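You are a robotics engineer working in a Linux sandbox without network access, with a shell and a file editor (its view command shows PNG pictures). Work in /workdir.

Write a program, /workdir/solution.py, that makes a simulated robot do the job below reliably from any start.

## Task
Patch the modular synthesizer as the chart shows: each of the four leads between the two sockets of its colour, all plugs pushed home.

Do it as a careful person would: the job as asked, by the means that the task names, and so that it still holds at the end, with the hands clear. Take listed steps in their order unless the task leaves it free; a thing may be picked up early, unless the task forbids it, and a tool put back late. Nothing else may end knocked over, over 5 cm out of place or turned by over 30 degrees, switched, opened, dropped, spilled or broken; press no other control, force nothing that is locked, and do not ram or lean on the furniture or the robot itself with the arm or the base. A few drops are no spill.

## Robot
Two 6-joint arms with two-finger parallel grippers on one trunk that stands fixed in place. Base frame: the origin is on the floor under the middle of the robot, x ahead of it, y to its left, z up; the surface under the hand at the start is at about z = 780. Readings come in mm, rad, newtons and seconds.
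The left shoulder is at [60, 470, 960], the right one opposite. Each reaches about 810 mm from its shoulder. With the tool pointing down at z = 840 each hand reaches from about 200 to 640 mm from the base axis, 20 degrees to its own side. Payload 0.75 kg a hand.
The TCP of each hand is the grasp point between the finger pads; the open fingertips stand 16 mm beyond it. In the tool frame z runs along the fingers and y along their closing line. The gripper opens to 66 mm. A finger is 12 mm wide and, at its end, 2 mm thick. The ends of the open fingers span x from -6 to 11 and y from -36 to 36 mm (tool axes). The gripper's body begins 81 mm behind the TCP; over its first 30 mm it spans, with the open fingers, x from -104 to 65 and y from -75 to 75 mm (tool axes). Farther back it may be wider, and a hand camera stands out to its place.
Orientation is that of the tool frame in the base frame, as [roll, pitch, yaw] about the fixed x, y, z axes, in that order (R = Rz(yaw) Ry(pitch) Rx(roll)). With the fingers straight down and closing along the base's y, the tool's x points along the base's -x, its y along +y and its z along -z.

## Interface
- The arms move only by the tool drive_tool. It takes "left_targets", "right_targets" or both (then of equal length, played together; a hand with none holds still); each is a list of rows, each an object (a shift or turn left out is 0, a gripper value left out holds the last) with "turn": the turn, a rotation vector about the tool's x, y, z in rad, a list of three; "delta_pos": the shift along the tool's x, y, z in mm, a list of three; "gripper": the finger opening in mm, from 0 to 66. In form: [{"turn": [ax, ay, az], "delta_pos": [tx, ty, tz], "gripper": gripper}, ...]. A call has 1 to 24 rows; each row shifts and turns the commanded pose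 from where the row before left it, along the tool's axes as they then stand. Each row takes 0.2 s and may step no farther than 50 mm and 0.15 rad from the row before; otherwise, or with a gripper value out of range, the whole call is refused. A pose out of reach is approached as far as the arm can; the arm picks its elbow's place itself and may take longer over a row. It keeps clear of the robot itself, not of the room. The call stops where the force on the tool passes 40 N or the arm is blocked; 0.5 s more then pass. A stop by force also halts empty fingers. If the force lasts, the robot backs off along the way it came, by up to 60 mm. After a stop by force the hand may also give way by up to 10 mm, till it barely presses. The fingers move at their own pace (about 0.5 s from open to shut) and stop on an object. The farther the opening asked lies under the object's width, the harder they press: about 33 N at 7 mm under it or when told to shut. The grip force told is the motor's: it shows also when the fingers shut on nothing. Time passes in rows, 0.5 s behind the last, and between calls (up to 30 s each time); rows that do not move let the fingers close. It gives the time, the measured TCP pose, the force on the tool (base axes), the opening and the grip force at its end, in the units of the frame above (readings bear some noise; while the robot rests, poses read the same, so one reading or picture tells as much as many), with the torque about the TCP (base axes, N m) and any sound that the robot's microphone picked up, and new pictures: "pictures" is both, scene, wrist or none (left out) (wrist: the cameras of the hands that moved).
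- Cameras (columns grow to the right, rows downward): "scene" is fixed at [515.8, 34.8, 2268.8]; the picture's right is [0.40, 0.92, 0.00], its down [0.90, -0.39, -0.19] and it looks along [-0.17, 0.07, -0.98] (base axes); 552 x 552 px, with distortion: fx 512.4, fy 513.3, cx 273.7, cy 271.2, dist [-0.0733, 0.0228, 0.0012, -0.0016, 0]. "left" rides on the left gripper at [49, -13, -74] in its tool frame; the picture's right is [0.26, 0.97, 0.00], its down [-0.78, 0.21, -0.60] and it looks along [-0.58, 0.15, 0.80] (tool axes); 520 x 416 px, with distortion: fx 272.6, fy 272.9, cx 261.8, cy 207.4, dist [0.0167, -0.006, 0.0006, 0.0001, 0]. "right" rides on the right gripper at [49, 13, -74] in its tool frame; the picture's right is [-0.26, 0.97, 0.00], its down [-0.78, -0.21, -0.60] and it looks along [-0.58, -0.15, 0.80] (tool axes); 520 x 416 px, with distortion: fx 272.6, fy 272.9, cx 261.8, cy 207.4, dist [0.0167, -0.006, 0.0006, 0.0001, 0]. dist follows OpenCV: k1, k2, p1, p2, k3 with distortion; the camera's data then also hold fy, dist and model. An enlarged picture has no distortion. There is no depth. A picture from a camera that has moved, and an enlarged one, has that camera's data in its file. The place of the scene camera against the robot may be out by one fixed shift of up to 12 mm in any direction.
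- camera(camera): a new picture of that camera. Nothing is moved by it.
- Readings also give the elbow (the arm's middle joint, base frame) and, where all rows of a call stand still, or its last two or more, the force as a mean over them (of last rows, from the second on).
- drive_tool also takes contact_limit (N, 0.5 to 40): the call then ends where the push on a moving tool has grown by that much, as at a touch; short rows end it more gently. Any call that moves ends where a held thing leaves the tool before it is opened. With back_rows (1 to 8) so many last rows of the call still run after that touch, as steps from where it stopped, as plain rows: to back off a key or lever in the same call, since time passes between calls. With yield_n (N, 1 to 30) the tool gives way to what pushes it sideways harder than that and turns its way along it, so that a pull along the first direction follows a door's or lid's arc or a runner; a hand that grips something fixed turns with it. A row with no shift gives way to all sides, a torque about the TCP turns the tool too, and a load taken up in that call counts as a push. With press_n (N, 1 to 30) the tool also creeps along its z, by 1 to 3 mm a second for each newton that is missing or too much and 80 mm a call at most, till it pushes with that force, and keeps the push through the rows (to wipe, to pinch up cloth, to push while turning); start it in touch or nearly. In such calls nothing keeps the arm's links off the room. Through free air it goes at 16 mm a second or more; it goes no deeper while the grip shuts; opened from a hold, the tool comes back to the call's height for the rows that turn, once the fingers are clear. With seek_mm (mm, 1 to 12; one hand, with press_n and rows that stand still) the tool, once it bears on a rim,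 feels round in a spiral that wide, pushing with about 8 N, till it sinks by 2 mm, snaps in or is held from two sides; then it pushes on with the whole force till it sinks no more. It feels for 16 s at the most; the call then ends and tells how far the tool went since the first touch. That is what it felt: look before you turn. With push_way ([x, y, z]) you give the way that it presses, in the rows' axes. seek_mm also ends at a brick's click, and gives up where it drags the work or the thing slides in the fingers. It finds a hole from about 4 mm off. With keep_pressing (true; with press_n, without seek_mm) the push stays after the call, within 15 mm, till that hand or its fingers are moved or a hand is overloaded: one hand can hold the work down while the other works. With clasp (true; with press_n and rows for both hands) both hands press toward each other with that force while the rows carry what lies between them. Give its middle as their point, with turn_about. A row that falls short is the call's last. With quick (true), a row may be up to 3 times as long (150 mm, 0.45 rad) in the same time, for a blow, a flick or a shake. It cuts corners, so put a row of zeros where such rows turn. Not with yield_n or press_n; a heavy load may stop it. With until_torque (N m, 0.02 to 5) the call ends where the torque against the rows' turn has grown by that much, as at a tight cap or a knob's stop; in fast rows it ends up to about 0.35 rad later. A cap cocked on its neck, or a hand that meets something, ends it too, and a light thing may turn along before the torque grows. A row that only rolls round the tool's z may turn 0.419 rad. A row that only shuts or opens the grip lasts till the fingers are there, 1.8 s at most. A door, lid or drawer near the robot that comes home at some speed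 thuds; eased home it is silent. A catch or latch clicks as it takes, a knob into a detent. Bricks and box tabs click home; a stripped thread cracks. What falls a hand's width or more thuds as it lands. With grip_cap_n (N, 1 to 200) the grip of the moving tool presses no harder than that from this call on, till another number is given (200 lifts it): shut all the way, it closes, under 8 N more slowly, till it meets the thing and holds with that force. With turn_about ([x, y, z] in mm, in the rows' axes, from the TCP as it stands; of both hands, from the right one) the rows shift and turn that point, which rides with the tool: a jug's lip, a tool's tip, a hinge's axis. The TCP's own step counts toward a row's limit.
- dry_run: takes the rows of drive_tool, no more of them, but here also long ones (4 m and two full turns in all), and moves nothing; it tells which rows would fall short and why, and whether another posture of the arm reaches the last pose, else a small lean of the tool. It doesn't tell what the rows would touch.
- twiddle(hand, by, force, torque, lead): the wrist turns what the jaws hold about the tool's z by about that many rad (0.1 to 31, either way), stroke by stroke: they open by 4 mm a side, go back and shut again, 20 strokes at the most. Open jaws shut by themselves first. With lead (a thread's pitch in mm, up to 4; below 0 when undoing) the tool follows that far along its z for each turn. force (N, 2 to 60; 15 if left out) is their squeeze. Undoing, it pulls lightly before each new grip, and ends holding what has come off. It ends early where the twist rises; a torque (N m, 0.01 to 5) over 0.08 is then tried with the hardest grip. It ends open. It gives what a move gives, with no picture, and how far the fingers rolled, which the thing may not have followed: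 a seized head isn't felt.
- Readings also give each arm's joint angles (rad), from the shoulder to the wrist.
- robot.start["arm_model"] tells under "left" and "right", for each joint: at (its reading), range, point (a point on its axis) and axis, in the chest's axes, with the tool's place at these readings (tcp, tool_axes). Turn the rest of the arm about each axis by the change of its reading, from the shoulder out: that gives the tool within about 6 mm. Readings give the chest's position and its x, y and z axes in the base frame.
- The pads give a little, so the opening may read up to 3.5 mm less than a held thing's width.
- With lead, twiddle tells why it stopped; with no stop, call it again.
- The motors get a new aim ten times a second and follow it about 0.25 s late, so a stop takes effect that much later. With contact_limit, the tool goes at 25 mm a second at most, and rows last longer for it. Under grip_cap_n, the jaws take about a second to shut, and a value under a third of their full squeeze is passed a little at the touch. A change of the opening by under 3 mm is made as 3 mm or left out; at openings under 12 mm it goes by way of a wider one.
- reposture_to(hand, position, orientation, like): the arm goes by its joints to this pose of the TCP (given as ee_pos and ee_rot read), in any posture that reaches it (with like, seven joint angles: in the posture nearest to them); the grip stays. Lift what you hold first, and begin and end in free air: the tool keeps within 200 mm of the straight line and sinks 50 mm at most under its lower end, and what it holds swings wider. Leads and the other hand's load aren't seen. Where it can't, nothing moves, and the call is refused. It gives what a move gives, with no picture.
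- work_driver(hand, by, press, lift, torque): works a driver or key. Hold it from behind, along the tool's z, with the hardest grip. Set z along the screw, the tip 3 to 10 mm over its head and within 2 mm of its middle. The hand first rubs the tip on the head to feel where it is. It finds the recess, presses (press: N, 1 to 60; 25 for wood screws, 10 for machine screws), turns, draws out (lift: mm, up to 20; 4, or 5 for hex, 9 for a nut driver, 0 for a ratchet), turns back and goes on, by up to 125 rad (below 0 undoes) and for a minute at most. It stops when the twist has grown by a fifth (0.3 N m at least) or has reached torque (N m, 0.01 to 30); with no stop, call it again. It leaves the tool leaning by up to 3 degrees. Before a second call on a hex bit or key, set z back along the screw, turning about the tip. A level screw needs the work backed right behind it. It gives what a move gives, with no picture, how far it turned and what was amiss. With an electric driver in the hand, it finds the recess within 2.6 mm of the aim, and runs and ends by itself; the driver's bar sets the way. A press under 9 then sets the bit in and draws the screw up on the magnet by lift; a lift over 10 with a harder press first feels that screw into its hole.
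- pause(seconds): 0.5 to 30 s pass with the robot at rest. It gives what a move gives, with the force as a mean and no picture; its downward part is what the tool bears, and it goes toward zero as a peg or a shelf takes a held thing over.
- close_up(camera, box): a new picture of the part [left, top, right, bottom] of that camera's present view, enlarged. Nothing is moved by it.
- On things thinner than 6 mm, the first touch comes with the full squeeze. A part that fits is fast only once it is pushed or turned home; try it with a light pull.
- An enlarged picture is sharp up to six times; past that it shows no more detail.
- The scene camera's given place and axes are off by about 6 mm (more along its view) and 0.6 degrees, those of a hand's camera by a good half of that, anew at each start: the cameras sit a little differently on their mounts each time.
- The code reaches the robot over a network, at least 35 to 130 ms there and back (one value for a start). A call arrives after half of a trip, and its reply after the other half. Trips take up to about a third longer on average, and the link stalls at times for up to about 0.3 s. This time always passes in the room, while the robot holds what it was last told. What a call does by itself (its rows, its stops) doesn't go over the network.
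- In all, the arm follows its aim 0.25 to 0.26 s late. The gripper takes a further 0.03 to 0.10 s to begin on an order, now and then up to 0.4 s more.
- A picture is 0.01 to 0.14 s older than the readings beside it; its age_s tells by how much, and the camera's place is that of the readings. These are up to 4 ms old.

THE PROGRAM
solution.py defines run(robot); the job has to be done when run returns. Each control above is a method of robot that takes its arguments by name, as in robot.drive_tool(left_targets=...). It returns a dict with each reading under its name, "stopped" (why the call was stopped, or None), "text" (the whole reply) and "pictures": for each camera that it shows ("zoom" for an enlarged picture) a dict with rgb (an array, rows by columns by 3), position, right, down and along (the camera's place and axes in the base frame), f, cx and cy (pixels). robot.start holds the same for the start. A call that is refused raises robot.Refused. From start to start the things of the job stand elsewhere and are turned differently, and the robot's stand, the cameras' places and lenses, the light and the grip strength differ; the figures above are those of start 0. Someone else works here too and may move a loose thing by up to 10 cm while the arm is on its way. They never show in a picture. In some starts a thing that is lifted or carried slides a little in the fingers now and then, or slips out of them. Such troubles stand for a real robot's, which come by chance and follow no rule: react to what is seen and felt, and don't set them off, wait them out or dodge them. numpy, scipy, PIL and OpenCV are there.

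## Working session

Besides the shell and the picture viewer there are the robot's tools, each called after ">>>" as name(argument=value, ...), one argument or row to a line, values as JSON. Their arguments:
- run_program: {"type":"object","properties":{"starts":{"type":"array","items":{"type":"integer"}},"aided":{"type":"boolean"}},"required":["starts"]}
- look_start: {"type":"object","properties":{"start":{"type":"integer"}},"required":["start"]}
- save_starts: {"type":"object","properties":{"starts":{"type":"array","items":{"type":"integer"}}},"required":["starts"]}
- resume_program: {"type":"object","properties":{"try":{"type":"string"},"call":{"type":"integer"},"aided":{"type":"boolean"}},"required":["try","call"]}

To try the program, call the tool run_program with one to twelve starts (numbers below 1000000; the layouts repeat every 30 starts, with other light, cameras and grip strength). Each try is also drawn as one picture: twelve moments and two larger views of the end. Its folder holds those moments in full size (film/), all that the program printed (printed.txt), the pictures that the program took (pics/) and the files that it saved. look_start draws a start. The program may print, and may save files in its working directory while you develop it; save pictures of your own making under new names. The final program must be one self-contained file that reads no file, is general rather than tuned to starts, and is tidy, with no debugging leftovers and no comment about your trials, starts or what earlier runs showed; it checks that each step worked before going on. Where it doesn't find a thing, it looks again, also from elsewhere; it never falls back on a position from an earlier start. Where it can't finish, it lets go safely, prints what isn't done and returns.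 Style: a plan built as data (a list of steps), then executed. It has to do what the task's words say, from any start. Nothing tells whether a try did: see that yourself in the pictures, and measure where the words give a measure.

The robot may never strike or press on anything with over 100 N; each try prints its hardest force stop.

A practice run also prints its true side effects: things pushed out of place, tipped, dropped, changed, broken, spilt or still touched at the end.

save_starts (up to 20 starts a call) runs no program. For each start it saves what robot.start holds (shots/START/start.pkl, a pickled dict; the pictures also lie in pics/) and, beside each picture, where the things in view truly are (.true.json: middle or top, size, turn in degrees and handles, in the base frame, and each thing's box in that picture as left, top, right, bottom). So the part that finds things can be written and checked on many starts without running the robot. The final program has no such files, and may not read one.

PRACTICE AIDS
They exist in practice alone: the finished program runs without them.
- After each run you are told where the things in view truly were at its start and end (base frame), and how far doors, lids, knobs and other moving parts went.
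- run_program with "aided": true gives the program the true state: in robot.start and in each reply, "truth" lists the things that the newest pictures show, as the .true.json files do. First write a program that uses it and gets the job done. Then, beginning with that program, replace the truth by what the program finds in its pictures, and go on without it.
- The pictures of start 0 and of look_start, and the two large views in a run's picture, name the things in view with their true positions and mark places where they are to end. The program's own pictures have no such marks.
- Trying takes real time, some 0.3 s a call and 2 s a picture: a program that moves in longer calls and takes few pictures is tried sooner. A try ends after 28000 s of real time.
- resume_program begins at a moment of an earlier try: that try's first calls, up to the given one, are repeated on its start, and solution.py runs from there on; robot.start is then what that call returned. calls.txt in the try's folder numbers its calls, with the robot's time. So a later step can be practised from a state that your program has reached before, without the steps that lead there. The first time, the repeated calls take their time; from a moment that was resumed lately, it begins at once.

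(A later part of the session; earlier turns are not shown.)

```bash
cd /workdir; cat src/c_hand.py src/d_plug.py
```

```text
# ---------------------------------------------------------------- the robot's cameras and arms

ROBOT_BASE = (-300, -700, 0), (170, 700, 835)
FINGER_END = 16.0
# The gripper's body, its two cameras and the wrist, as boxes in the tool's axes.
HAND_BOXES = (((-35, -75, -135), (25, 75, -72)), ((-104, -25, -135), (0, 25, -86)),
              ((25, -28, -112), (66, 28, -66)), ((-42, -42, -260), (42, 42, -135)))


class Trouble(Exception):
    """A step did not work out."""


class Camera:
    """Takes whole or enlarged pictures."""

    def __init__(self, robot, name):
        self.robot, self.name = robot, name
        self.lens = View(robot.start["pictures"][name])
        self.pose = self.lens.pose

    def take(self, target=None, width=0):
        """The whole picture, or the part that is so wide at the target."""
        if target is not None:
            size = self.lens.size
            pixels = self.lens.focal[0] * width / np.linalg.norm(target - self.pose[:3, 3])
            half = size * np.clip(pixels / size[0], 1 / 6, 1) / 2
            middle = np.clip(self.lens.project(target, self.pose), half, size - half)
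            box = [int(edge) for edge in (*(middle - half), *(middle + half))]
            return View(self.robot.close_up(camera=self.name, box=box)["pictures"]["zoom"])
        return View(self.robot.camera(camera=self.name)["pictures"][self.name])

    def look(self, target=None, width=0):
        view = self.take(target, width)
        view.pose = self.pose
        return view


def finger_size(back):
    """Where a finger's two edges are and how thick it is, so far behind its end."""
    return np.maximum(-4.5 - 0.36 * back, -29), np.minimum(10 + 0.3 * back, 31), np.minimum(2 + 0.3 * back, 26)


def hidden(view, points):
    """Which points the fingers hide in a view."""
    lines = points[:, None] + unit(view.pose[:3, 3] - points)[:, None] * np.arange(0, 80.0)[:, None]
    covered = np.zeros(len(points), bool)
    for tool, opening in view.fingers:
        x, y, z = np.moveaxis(place(inverse(tool), lines), -1, 0)
        low, high, thick = finger_size(FINGER_END - z)
        out = abs(y) - opening / 2
        covered |= ((z < FINGER_END + 1) & (x > low - 1) & (x < high + 1) & (out > 0) & (out < thick + 1)).any(1)
    return covered


def from_hand(points, opening):
    """How far points (tool axes) are from the hand."""
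    low, high, thick = finger_size(np.maximum(FINGER_END - points[..., 2], 0))
    out = opening / 2 + thick
    fingers = np.stack([low, -out, 0 * low - 72], -1), np.stack([high, out, 0 * low + FINGER_END], -1)
    return np.min([from_box(points, *box) for box in (fingers, *HAND_BOXES)], axis=0)


@functools.lru_cache(None)
def hand_shape(opening):
    """Points on the fingers, the gripper, its cameras and the wrist, in the tool's axes."""
    points = []
    for back in (0, 7, 15, 25, 36, 48, 61, 75):
        low, high, thick = finger_size(back)
        points += [(x, y * (opening / 2 + out), FINGER_END - back)
                   for x in (low, (low + high) / 2, high) for y in (-1, 1) for out in (0, thick)]
    points += itertools.product((-35, 25), range(-75, 76, 15), (-72, -110))
    points += itertools.product((-60, -82, -104), (-25, 0, 25), (-90, -110, -132))
    points += [(x, y, z) for x, z in ((40, -66), (56, -74), (66, -88), (50, -112)) for y in (-28, -10, 10, 28)]
    points += [(42 * np.cos(k), 42 * np.sin(k), z) for k in np.arange(8) * np.pi / 4 for z in range(-135, -240, -25)]
    return np.array(points, float)


class Hand:
    """One arm. Its joints read a little wrong, so its model is fitted to what its camera sees of the panel."""

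    # Unknowns: six joint offsets, the arm's place against the panel, the camera's place on the hand.
    DOUBT = np.array([0.01, 0.01, 0.01, 0.04, 0.04, 0.08, 15, 15, 4, 0.003, 0.003, 0.02, 4, 4, 4, 0.005, 0.005, 0.005])
    SIGHTING = np.array([0.4, 0.4, 0.4, 0.003, 0.003, 0.003])
    STIFFNESS = np.array([100, 190, 190, 60, 115, 40]) * 1e3
    # How far a joint's aim has to lead it before it moves (rad).
    STICKING = np.array([6, 10, 7, 2, 1.5, 2]) * 1e-3

    def __init__(self, robot, side):
        start = robot.start
        self.robot, self.side = robot, side
        self.sign = 1 if side == "left" else -1
        self.camera = Camera(robot, side)
        self.told = Chain(start["arm_model"][side], pose(np.array(start["chest axes"]).T, start["chest position"]))
        self.read(start)
        self.command, self.aims = self.reading, self.joints
        self.given_mount = inverse(self.reading) @ self.camera.pose
        self.sag, self.sticking = np.zeros(6), self.STICKING
        self.sightings = []
        self.adjust(np.zeros(18))
        self.parked = self.parking(np.array(start["pictures"]["scene"]["position"]))

    def read(self, reply):
        self.reading = pose(Rotation.from_euler("xyz", reply[self.side + "_ee_rot"]).as_matrix(), reply[self.side + "_ee_pos"])
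        rounded = np.array(reply[self.side + "_joint angles"])[self.told.moving]
        exact = self.told.solve(self.reading, rounded)
        self.joints = rounded if exact is None else exact
        self.force = np.array(reply[self.side + "_force"])
        self.opening = reply[self.side + "_opening"]

    def adjust(self, unknowns):
        middle = pose(position=(430, 0, 830))
        shift = nudged(middle, unknowns[6:12]) @ inverse(middle)
        chain = copy.copy(self.told)
        chain.rest = chain.rest - unknowns[:6]
        chain.axes, chain.points = chain.axes @ shift[:3, :3].T, place(shift, chain.points)
        chain.tool = shift @ chain.tool
        self.unknowns, self.chain = unknowns, chain
        self.mount = self.given_mount @ nudged(np.eye(4), unknowns[12:])

    def learn(self, camera):
        """Refits the model to one more true pose of the camera."""
        self.sightings = self.sightings[:5] + self.sightings[5:][-6:] + [(self.joints, camera)]

        def misses(unknowns):
            self.adjust(unknowns)
            return np.concatenate([gap(self.chain.forward(q)[0] @ self.mount, seen) / self.SIGHTING
                                   for q, seen in self.sightings] + [unknowns / self.DOUBT])

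        self.adjust(least_squares(misses, self.unknowns, x_scale=self.DOUBT, loss="soft_l1", f_scale=2, max_nfev=10).x)

    @property
    def tool(self):
        return self.chain.forward(self.joints)[0]

    def look(self, target=None, width=0):
        self.camera.pose = self.tool @ self.mount
        view = self.camera.take(target, width)
        crept = self.told.solve(view.pose @ inverse(self.given_mount), self.joints)
        self.joints = self.joints if crept is None else crept
        view.pose = self.tool @ self.mount
        return view

    def sees(self, point, within):
        """Whether a point is near enough and in the half of the camera's picture that the fingers leave free."""
        camera, lens = self.tool @ self.mount, self.camera.lens
        pixel = lens.project(point, camera)
        return np.linalg.norm(point - camera[:3, 3]) < within and lens.holds(pixel, 35) and pixel[1] < lens.centre[1]

    def body(self, q):
        """Points on the whole arm."""
        T, _, joints = self.chain.forward(q)
        links = [np.linspace(joints[a], joints[b], 8) for a, b in ((1, 2), (2, 4))]
        return np.vstack([place(T, hand_shape(40)[::2]), *links])

    # -- planning

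    def parking(self, eye):
        """A folded posture, turned back just so far that the arm hides nothing of the desk from an eye above."""
        def hiding(q):
            body = self.body(q)
            shadow = eye + (body - eye) * (DESK - eye[2]) / (body[:, 2:] - eye[2])
            return max(140, shadow[:, 0].max())

        return min((np.array([turn, -0.3, 1.76, 0, 1.69, 0]) for turn in (1.35, 1.5, 1.65, 1.8)), key=hiding)

    def posture(self, T):
        """Joint angles for a pose of the tool, elbow up and wrist bent, or None."""
        wrist = place(T, (0, 0, -self.chain.wrist)) - self.chain.shoulder
        if not 200 < np.linalg.norm(wrist) < 595 or np.hypot(*wrist[:2]) < 130:
            return None
        for roll in (0, -2, 2):
            q = self.chain.solve(T, [-self.sign * np.arctan2(wrist[1], wrist[0]), 0.3, 1.5, 0, 1.3, roll])
            if q is not None and q[4] > 0.25 and abs(q[3]) < 2.3 and q[2] > 0.4:
                return q if self.chain.slack(q) > 0.1 else None
        return None

    def may_push(self, q):
        """Whether a push is allowed here. It is commanded as a lower pose, which the robot wants clear of its base."""
        points = place(self.told.forward(q + self.sag)[0], hand_shape(24))
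        return from_box(points - 25 * UP, *ROBOT_BASE).min() > 14

    def viewpoints(self, target, way, distance):
        """Postures in which the camera looks along a way at the target, past the fingers."""
        ray = self.mount[:3, :3] @ unit([0, -0.4, 1])
        upright = axes(way, self.chain.shoulder - target - 300 * UP) @ axes(ray, (1, 0, 0)).T
        for roll in (0, 0.7, -0.7, 1.4, -1.4):
            turned = spin(way * roll) @ upright
            q = self.posture(pose(turned, target - way * distance - turned @ self.mount[:3, 3]))
            if q is not None:
                yield q

    def route(self, start, end, point=(0, 0, 0), pace=40):
        """Joint angles that take a point of the tool along a straight line, easing off, while the wrist turns evenly."""
        a, b = (place(self.chain.forward(q)[0], point) for q in (start, end))
        count = 2 + int(1.3 * max(np.linalg.norm(b - a) / pace, np.abs(end - start).max() / (0.003 * pace)))
        path = []
        for share in np.sin(np.linspace(0, np.pi / 2, count + 1)[1:]):
            even = start + share * (end - start)
            turned = self.chain.forward(even)[0][:3, :3]
            q = self.chain.solve(pose(turned, a + share * (b - a) - turned @ point), even)
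            path.append(even if q is None or np.abs(q - even).max() > 0.6 else q)
        return path

    # -- moving

    def send(self, path, grip=None):
        """Plays joint aims as rows; returns the text of the replies."""
        rows, text = [], ""
        for aims in path:
            step = gap(self.command, self.told.forward(aims)[0])
            count = 1 + int(max(np.linalg.norm(step[:3]) / 45, np.linalg.norm(step[3:]) / 0.13))
            for between in np.linspace(self.aims, aims, count + 1)[1:]:
                T = self.told.forward(between)[0]
                row = inverse(self.command) @ T
                rows.append({"delta_pos": row[:3, 3].tolist(), "turn": spin_of(row[:3, :3]).tolist()})
                self.command = T
            self.aims = aims
        if grip is not None:
            rows[0]["gripper"] = grip
        for first in range(0, len(rows), 24):
            reply = self.robot.drive_tool(**{self.side + "_targets": rows[first:first + 24]})
            self.read(reply)
            text += reply["text"]
            if reply["stopped"] or "out of reach" in reply["text"]:
                self.take_bearings()
                raise Trouble(reply["stopped"] or "a pose was out of reach")
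        return text

    def take_bearings(self):
        """After a move that ended early: tells the arm to stay where it is, so that its command is known again."""
        self.command, self.aims = self.reading, self.joints
        try:
            self.read(self.robot.reposture_to(
                hand=self.side, position=self.reading[:3, 3].tolist(), like=np.insert(self.joints, 2, 0).tolist(),
                orientation=Rotation.from_matrix(self.reading[:3, :3]).as_euler("xyz").tolist()))
        except self.robot.Refused:
            pass

    def follow(self, path, grip=None):
        """Goes through joint angles, each joint's aim leading it by its friction."""
        steps = np.diff([self.joints, *path], axis=0)
        way, aims = np.zeros(6), []
        for q, step in zip(path, steps):
            way = np.clip(way + step / 0.003, -1, 1)
            aims.append(q + self.sag + way * self.sticking)
        self.send(aims, grip)
        self.sag = self.sag + 0.7 * (path[-1] - self.joints)

    def go(self, end, point=(0, 0, 0), pace=40, grip=None):
        self.follow(self.route(self.joints, end, point, pace), grip)

    def move_by(self, shift, pace):
        """Shifts the tool, as far as it can reach."""
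        ends = (self.chain.solve(shifted(self.tool, share * shift), self.joints) for share in (1, 0.6, 0.3, 0))
        self.go(next(q for q in ends if q is not None), pace=pace)

    def feel(self):
        """Rocks the joints to and fro, to find how far an aim has to lead each of them either way."""
        rock = np.array([20, -26, 24, 8, 8, 8]) * 1e-3
        middle, lags = self.joints + self.sag, []
        for shares in ((0.6, 0.9, 1), (0.2, -0.5, -0.85, -1)):
            self.send([middle + rock * share for share in shares])
            lags.append(self.aims - self.joints)
        felt = np.sign(rock) * (lags[0] - lags[1]) / 2
        self.sag = np.mean(lags, axis=0)
        self.sticking = np.r_[(self.sticking + np.clip(felt / self.STICKING, 0.4, 2) * self.STICKING)[:3] / 2, self.STICKING[3:]]
        return felt

    def edge(self, T, point, push=0, gain=0.8):
        """A small step toward a pose, with the joints set to bear a downward push (N) at a point of the tool."""
        wanted = self.chain.solve(T, self.joints)
        if wanted is None:
            raise Trouble("a pose is out of reach")
        now, J, _ = self.chain.forward(self.joints)
        sinking = -(J[2] + np.cross(J[3:].T, now[:3, :3] @ point)[:, 2])
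        change = wanted - self.joints
        expected = self.joints + gain * change
        text = self.send([expected + self.sag + self.sticking * np.clip(change / 0.002, -1, 1) + push * sinking / self.STIFFNESS])
        if not push:
            self.sag = self.sag + 0.3 * np.clip(expected - self.joints, -0.006, 0.006)
        return text

    def rest(self, grip=None):
        """Takes the push off the joints and, if told, works the fingers."""
        self.send([self.joints + self.sag] * (2 if grip is None else 5), grip)


# ---------------------------------------------------------------- plugs
# Places on a plug are counted back from the tip of its pin.

COLOURS = ("red", "green", "yellow", "blue")
PIN, MIDDLE, LENGTH = 14.0, 27.0, 51.0
RADIUS, PIN_RADIUS = 5.5, 1.75
CORD, CORD_STEP = 300.0, 5.0  # the length of a cord from tail to tail, and the steps in which it is traced
UNSEEN = -0.3  # the evidence for a cord at a place that a view does not show


def radius_at(places):
    return np.interp(places, (38, 42, LENGTH), (RADIUS, 4.0, 2.8))


def hues(rgb):
    """Red over green and green over blue, as logarithms: shade changes them little."""
    logs = np.log(cv2.GaussianBlur(rgb.astype(np.float32), (0, 0), 0.8) + 8)
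    return logs[..., 0] - logs[..., 1], logs[..., 1] - logs[..., 2]


def tint(view, colour):
    """How far each pixel has a lead's colour (up to 1) or lacks it (down to -1)."""
    a, b = hues(view.rgb)
    tests = {"red": (a - 0.75 * b - 0.3, 5 * b + 0.25),
             "yellow": (b - 1.5 * a - 0.36, 3 * a + 0.1),
             "green": (-a - 0.05, 1.5 * b + 0.2 * a - 0.25),
             "blue": (-b - 0.2, 0.05 - a)}
    return np.clip(np.minimum(*tests[colour]) / 0.25, -1, 1)


def thickness(view, colour, near):
    """How deep each pixel lies inside the colour, or outside it (below 0), in mm at the distance of a point."""
    scale = view.focal[0] / place(inverse(view.pose), near)[2]
    kernel = np.ones((1 + 2 * int(0.8 * scale),) * 2, np.uint8)
    strength = np.ptp(cv2.GaussianBlur(view.rgb, (0, 0), 0.8), axis=2) * (tint(view, colour) > 0)
    # Colour bleeds into a grey ground, so the edge is where it has fallen to half.
    mask = (strength > 0.5 * cv2.dilate(strength, np.ones((5, 5), np.uint8))).astype(np.uint8)
    mask = cv2.morphologyEx(mask, cv2.MORPH_CLOSE, kernel)
    return (cv2.distanceTransform(mask, cv2.DIST_L2, 5) - cv2.distanceTransform(1 - mask, cv2.DIST_L2, 5)) / scale, scale


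def blobs(view, colour, near):
    """Pixels in the middle of patches of a colour that are as thick and as long as a plug."""
    depth, scale = thickness(view, colour, near)
    count, labels, stats, _ = cv2.connectedComponentsWithStats((depth > 3.2).astype(np.uint8))
    found = []
    for k in range(1, count):
        rows, columns = np.nonzero(labels == k)
        weight = depth[rows, columns] - 3.2
        if 0.6 < weight.max() < 5.5 and stats[k, 2:4].max() < 75 * scale:
            found.append(np.average([columns, rows], axis=1, weights=weight ** 2))
    return found


def outline(middles, ways, eye, spacing):
    """Points on the outlines of plugs as an eye sees them, the outward ways there, their places and their worth."""
    middles, ways = middles[..., None, :], ways[..., None, :]
    sight = unit(middles - eye)
    side = unit(np.cross(ways, sight) + 1e-9)
    facing = np.sum(ways * sight, -1, keepdims=True)
    slant = np.sqrt(1.000001 - facing ** 2)
    ahead = np.cross(ways, side) * np.where(facing > 0, 1, -1)
    along, rim = np.arange(PIN + 2, LENGTH - 1, spacing), np.arange(0.45, 1.3, spacing / 12)
    rear = rim[rim > 0.7]
    places = np.tile(np.r_[along, np.full(len(rim), PIN), np.full(len(rear), 38)], 2)[:, None]
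    turn = np.r_[np.full(len(along), np.pi / 2), rim, np.pi - rear]
    turn = np.r_[turn, -turn][:, None]
    points = middles + ways * (MIDDLE - places) + radius_at(places) * (np.cos(turn) * ahead + np.sin(turn) * side)
    outward = unit(np.cos(turn) * np.cross(sight, side) + np.sin(turn) * np.maximum(abs(facing), 1e-3) * side)
    worth = np.where(places > 38, np.clip(((places - 36) * slant - 2.5) / 2, 0, 1), 1.0)
    worth = np.where(np.cos(turn) < -0.1, np.clip((0.45 - slant) / 0.1, 0, 1), worth)
    return points, outward, places[:, 0], worth[..., 0]


class Plug:
    """A plug's middle, and the way that its pin points."""

    def __init__(self, middle, way):
        self.middle, self.way = np.array(middle, float), unit(way)

    def at(self, places):
        return self.middle + np.multiply.outer(MIDDLE - np.asarray(places, float), self.way)

    def moved(self, T):
        return Plug(place(T, self.middle), T[:3, :3] @ self.way)

    def distance(self, points):
        places = np.clip(MIDDLE - (points - self.middle) @ self.way, 0, LENGTH)
        return np.linalg.norm(points - self.at(places), axis=-1) - RADIUS

    @staticmethod
    def likeliest(views, colour, middles, ways, handicap=0):
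        """Of many plugs, the one whose outline best matches the views."""
        score = np.zeros(len(ways)) - handicap
        for view in views:
            image = tint(view, colour)
            points, outward, _, worth = outline(middles, ways, view.pose[:3, 3], 3)
            step = view.sample(image, view.project(points - 2.2 * outward)) - view.sample(image, view.project(points + 2.5 * outward))
            score += (step * worth).sum(1) / worth.sum(1)
        return Plug(middles[np.argmax(score)], ways[np.argmax(score)])

    @staticmethod
    def guess(views, colour, middles):
        """The plug that best matches the views, with its middle near one of the given points."""
        fat = sum(view.sample(thickness(view, colour, middles[0])[0], view.project(middles)[None])[0].clip(-8, 5)
                  for view in views)
        k = np.arange(500)
        rise, round_ = 1 - (2 * k + 1) / 500, k * 2.39996
        ways = np.stack([np.sqrt(1 - rise ** 2) * np.cos(round_), np.sqrt(1 - rise ** 2) * np.sin(round_), rise], 1)
        middles = np.concatenate([middles[np.argmax(fat)] + shift * ways for shift in (-5, -2.5, 0, 2.5, 5)])
        # A plug may hang with its pin down, but hardly stands on its tail.
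        return Plug.likeliest(views, colour, middles, np.tile(ways, (5, 1)), len(views) * np.tile(rise - 0.4, 5).clip(0))

    @staticmethod
    def find(views, colour, middles):
        """That guess, fitted, and the shares of its outline that agree."""
        fits = [Plug.guess(views, colour, middles).fit(views, colour)]
        plug, shares = fits[0]
        if 0.35 < np.median(shares) < 0.8:
            fits.append(plug.search(views, colour, MIDDLE, [*2 * np.eye(3), 5 * plug.way], 0.12 * np.eye(3)).fit(views, colour))
        return max(fits, key=lambda fit: sum(fit[1]))

    def search(self, views, colour, pivot, shifts, turns):
        """The best match among plugs that are shifted, and turned about a place, by shares of the given vectors."""
        plug, random = self, np.random.default_rng(0)
        for scale in (1, 0.3):
            shares = random.normal(0, scale, (8000, len(shifts) + len(turns)))
            ways = Rotation.from_rotvec(shares[:, len(shifts):] @ np.array(turns)).apply(plug.way)
            middles = plug.at(pivot) + shares[:, :len(shifts)] @ np.array(shifts) + (pivot - MIDDLE) * ways
            plug = Plug.likeliest(views, colour, middles, ways, 0.03 * (shares ** 2).sum(1))
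        return plug

    def edges(self, view, image, reach):
        """The outline's outward ways and places, how far outside it the colour's edge is, its worth, and how sure the edge is."""
        points, outward, places, worth = outline(self.middle + view.offset, self.way, view.pose[:3, 3], 1.25)
        steps = np.arange(-reach - 1, reach + 1.05, 0.1)
        pixels = view.project(points[:, None] + steps[:, None] * outward[:, None])
        sums = np.cumsum(view.sample(image, pixels), 1)
        drop = (2 * sums[:, 10:-10] - sums[:, :-20] - sums[:, 20:]) / 10
        best = drop.argmax(1)
        worth = worth * view.holds(pixels).all(1) * ~hidden(view, points + 0.5 * outward)
        sure = np.clip(drop.max(1) / 0.7, 0, 1) ** 2 * (best > 0) * (best < drop.shape[1] - 1)
        return outward, places, steps[10 + best] + 0.05, worth, sure

    def pin_edges(self, view, reach):
        """The same for the bare pin, whose two edges are sought as a pair."""
        places = np.arange(2, PIN - 1)
        points, sight = self.at(places) + view.offset, unit(self.at(PIN) - view.pose[:3, 3])
        side = np.cross(self.way, sight)
        seen = ((PIN - places) * np.linalg.norm(side) > 1 + RADIUS * (self.way @ sight)) & ~hidden(view, points)
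        side = unit(side)
        steps = np.arange(-reach - PIN_RADIUS - 0.4, reach + PIN_RADIUS + 0.45, 0.1)
        pixels = view.project(points[:, None] + steps[:, None] * side)
        seen &= view.holds(pixels).all(1)
        shades = np.log(view.sample(view.rgb, pixels) + 20.0)
        contrast = np.linalg.norm(shades[:, 8:] - shades[:, :-8], axis=2)[seen].sum(0) / max(seen.sum(), 4)
        width = round(20 * PIN_RADIUS)
        both = np.sqrt(contrast[width:] * contrast[:-width])
        best = both.argmax()
        sure = np.clip(both[best] / 0.4, 0, 1) ** 2 * (0 < best < len(both) - 1)
        return np.tile(side, (len(places), 1)), places, np.full(len(places), 0.1 * best - reach), 1.0 * seen, np.full(len(places), sure)

    def fit(self, views, colour, doubt=(6, 0.4), ties=()):
        """The plug fitted to its outlines, and for each view the share of the outline that agrees.

        A tie (place, way, doubt) holds that place on the plug from moving along the way."""
        plug, images = self, [tint(view, colour) for view in views]
        # Unknowns: the plug's shift and turn; for each view, its offset and how much wider it shows the colour.
        prior = np.diag(1 / np.r_[[doubt[0]] * 3, [doubt[1]] * 3, np.concatenate([[view.doubt] * 3 + [0.3] for view in views])])
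        prior = np.vstack([prior] + [np.r_[way, (way - self.way * (way @ self.way)) * (MIDDLE - where), np.zeros(4 * len(views))] / slack
                                     for where, way, slack in ties])
        prior, unknowns = prior.T @ prior, np.zeros(prior.shape[1])
        for view in views:
            view.offset = np.zeros(3)
        for reach in (4, 3, 2, 1.5, 1.2, 1.2):
            rows, misses, worths, weights = [], [], [], []
            for k, (view, image) in enumerate(zip(views, images)):
                parts = [plug.edges(view, image, reach)] + ([plug.pin_edges(view, reach)] if reach <= 2 else [])
                outward, places, found, worth, sure = (np.concatenate(part) for part in zip(*parts))
                row = np.zeros((len(found), len(unknowns)))
                row[:, :3] = row[:, 6 + 4 * k:9 + 4 * k] = outward
                row[:, 3:6] = (outward - np.outer(outward @ plug.way, plug.way)) * (MIDDLE - places)[:, None]
                row[:, 9 + 4 * k] = places >= PIN
                rows.append(row)
                misses.append(found - row[:, 9 + 4 * k] * unknowns[9 + 4 * k])
                worths.append(worth * (places >= PIN))
                weights.append(worth * sure)
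            A, b, weight = np.vstack(rows), np.concatenate(misses), np.concatenate(weights)
            step = np.zeros(len(unknowns))
            for width in np.geomspace(reach, 0.25 + reach / 6, 5):
                w = weight / (1 + ((A @ step - b) / width) ** 2) ** 2 / 0.6 ** 2
                step = np.linalg.solve(A.T @ (A * w[:, None]) + prior, A.T @ (w * b) - prior @ unknowns)
            unknowns = unknowns + step
            plug = Plug(self.middle + unknowns[:3], self.way + unknowns[3:6])
            for k, view in enumerate(views):
                view.offset = unknowns[6 + 4 * k:9 + 4 * k]
        return plug, [float(np.sum(w * (abs(row @ step - miss) < 0.5) * (worth > 0)) / max(worth.sum(), 20))
                      for row, miss, worth, w in zip(rows, misses, worths, weights)]


def cord_evidence(view, colour, near):
    """How well each pixel of a view bears out that a cord passes there."""
    evidence = np.clip(thickness(view, colour, near)[0] + 1.5, -4, 3)
    coarse = np.stack(np.meshgrid(*(np.linspace(0, size - 1, 64) for size in view.size)), -1)
    fingers = hidden(view, view.pose[:3, 3] + 125 * view.ray(coarse).reshape(-1, 3)).reshape(64, 64).astype(np.uint8)
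    fingers = cv2.resize(cv2.dilate(fingers, np.ones((3, 3), np.uint8)), view.rgb.shape[1::-1])
    return np.where(fingers, np.maximum(evidence, UNSEEN), evidence)


def trace(views, colour, plug, solid):
    """Points along a plug's cord as far as the views agree on it. Solid tells which points lie in things that hide it."""
    images = [cord_evidence(view, colour, plug.middle) for view in views]
    bends = np.array([(0, 0)] + [0.15 * ring * heading(k * np.pi / 3 / ring)[:2] for ring in (1, 2, 3) for k in range(6 * ring)])
    own = plug.at(np.arange(1, LENGTH + 1, CORD_STEP))
    paths, ways, scores, best = own[None], -plug.way[None], np.zeros(1), (0, own)
    for _ in range(int((CORD + LENGTH) / CORD_STEP)):
        across = unit(np.cross(ways, (0.53, 0.29, 0.1)))
        ways = unit(ways[:, None] + bends @ np.stack([across, np.cross(ways, across)], 1))
        points = paths[:, -1:] + CORD_STEP * ways
        doubled = np.linalg.norm(paths[:, :-6] - paths[:, -1:], axis=2).min(1) < 7
        scores = (scores - 3 * len(views) * doubled)[:, None] - 8 * (bends ** 2).sum(1) - 20 * solid(points)
        # The cord of a plug that lies flat is likelier on the desk than in the air.
        scores = scores - 0.6 * (abs(plug.way[2]) < 0.12) * (points[..., 2] > DESK + 12)
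        matches = []
        for view, image in zip(views, images):
            pixels = view.project(points)
            sight = unit(view.pose[:3, 3] - points)
            behind = solid(points + np.multiply.outer((6, 20, 40), sight)).any(0)
            match = np.where(view.holds(pixels) & ~behind, view.sample(image, pixels), UNSEEN)
            # A step along the line of sight stays on the same pixels, and proves nothing.
            matches.append(np.minimum(match, match * np.minimum(1, 1.4 * np.linalg.norm(np.cross(ways, sight), axis=2))))
        # Where there are views to spare, something may be in the way in one of them.
        worst = np.minimum(np.min(matches, 0), 0)
        scores = scores + np.sum(matches, 0) + (0.5 if len(views) < 4 else -0.6) * worst - 1
        order = np.argsort(-scores, axis=None)[:3000]
        _, first = np.unique(np.round(points.reshape(-1, 3)[order] / 1.5), axis=0, return_index=True)
        rows, columns = np.unravel_index(order[np.sort(first)[:250]], scores.shape)
        paths = np.concatenate([paths[rows], points[rows, columns, None]], 1)
        ways, scores = ways[rows, columns], scores[rows, columns]
        best = max(best, (scores[0], paths[0]), key=score_of)
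    return best[1][len(own) - 1:]
```

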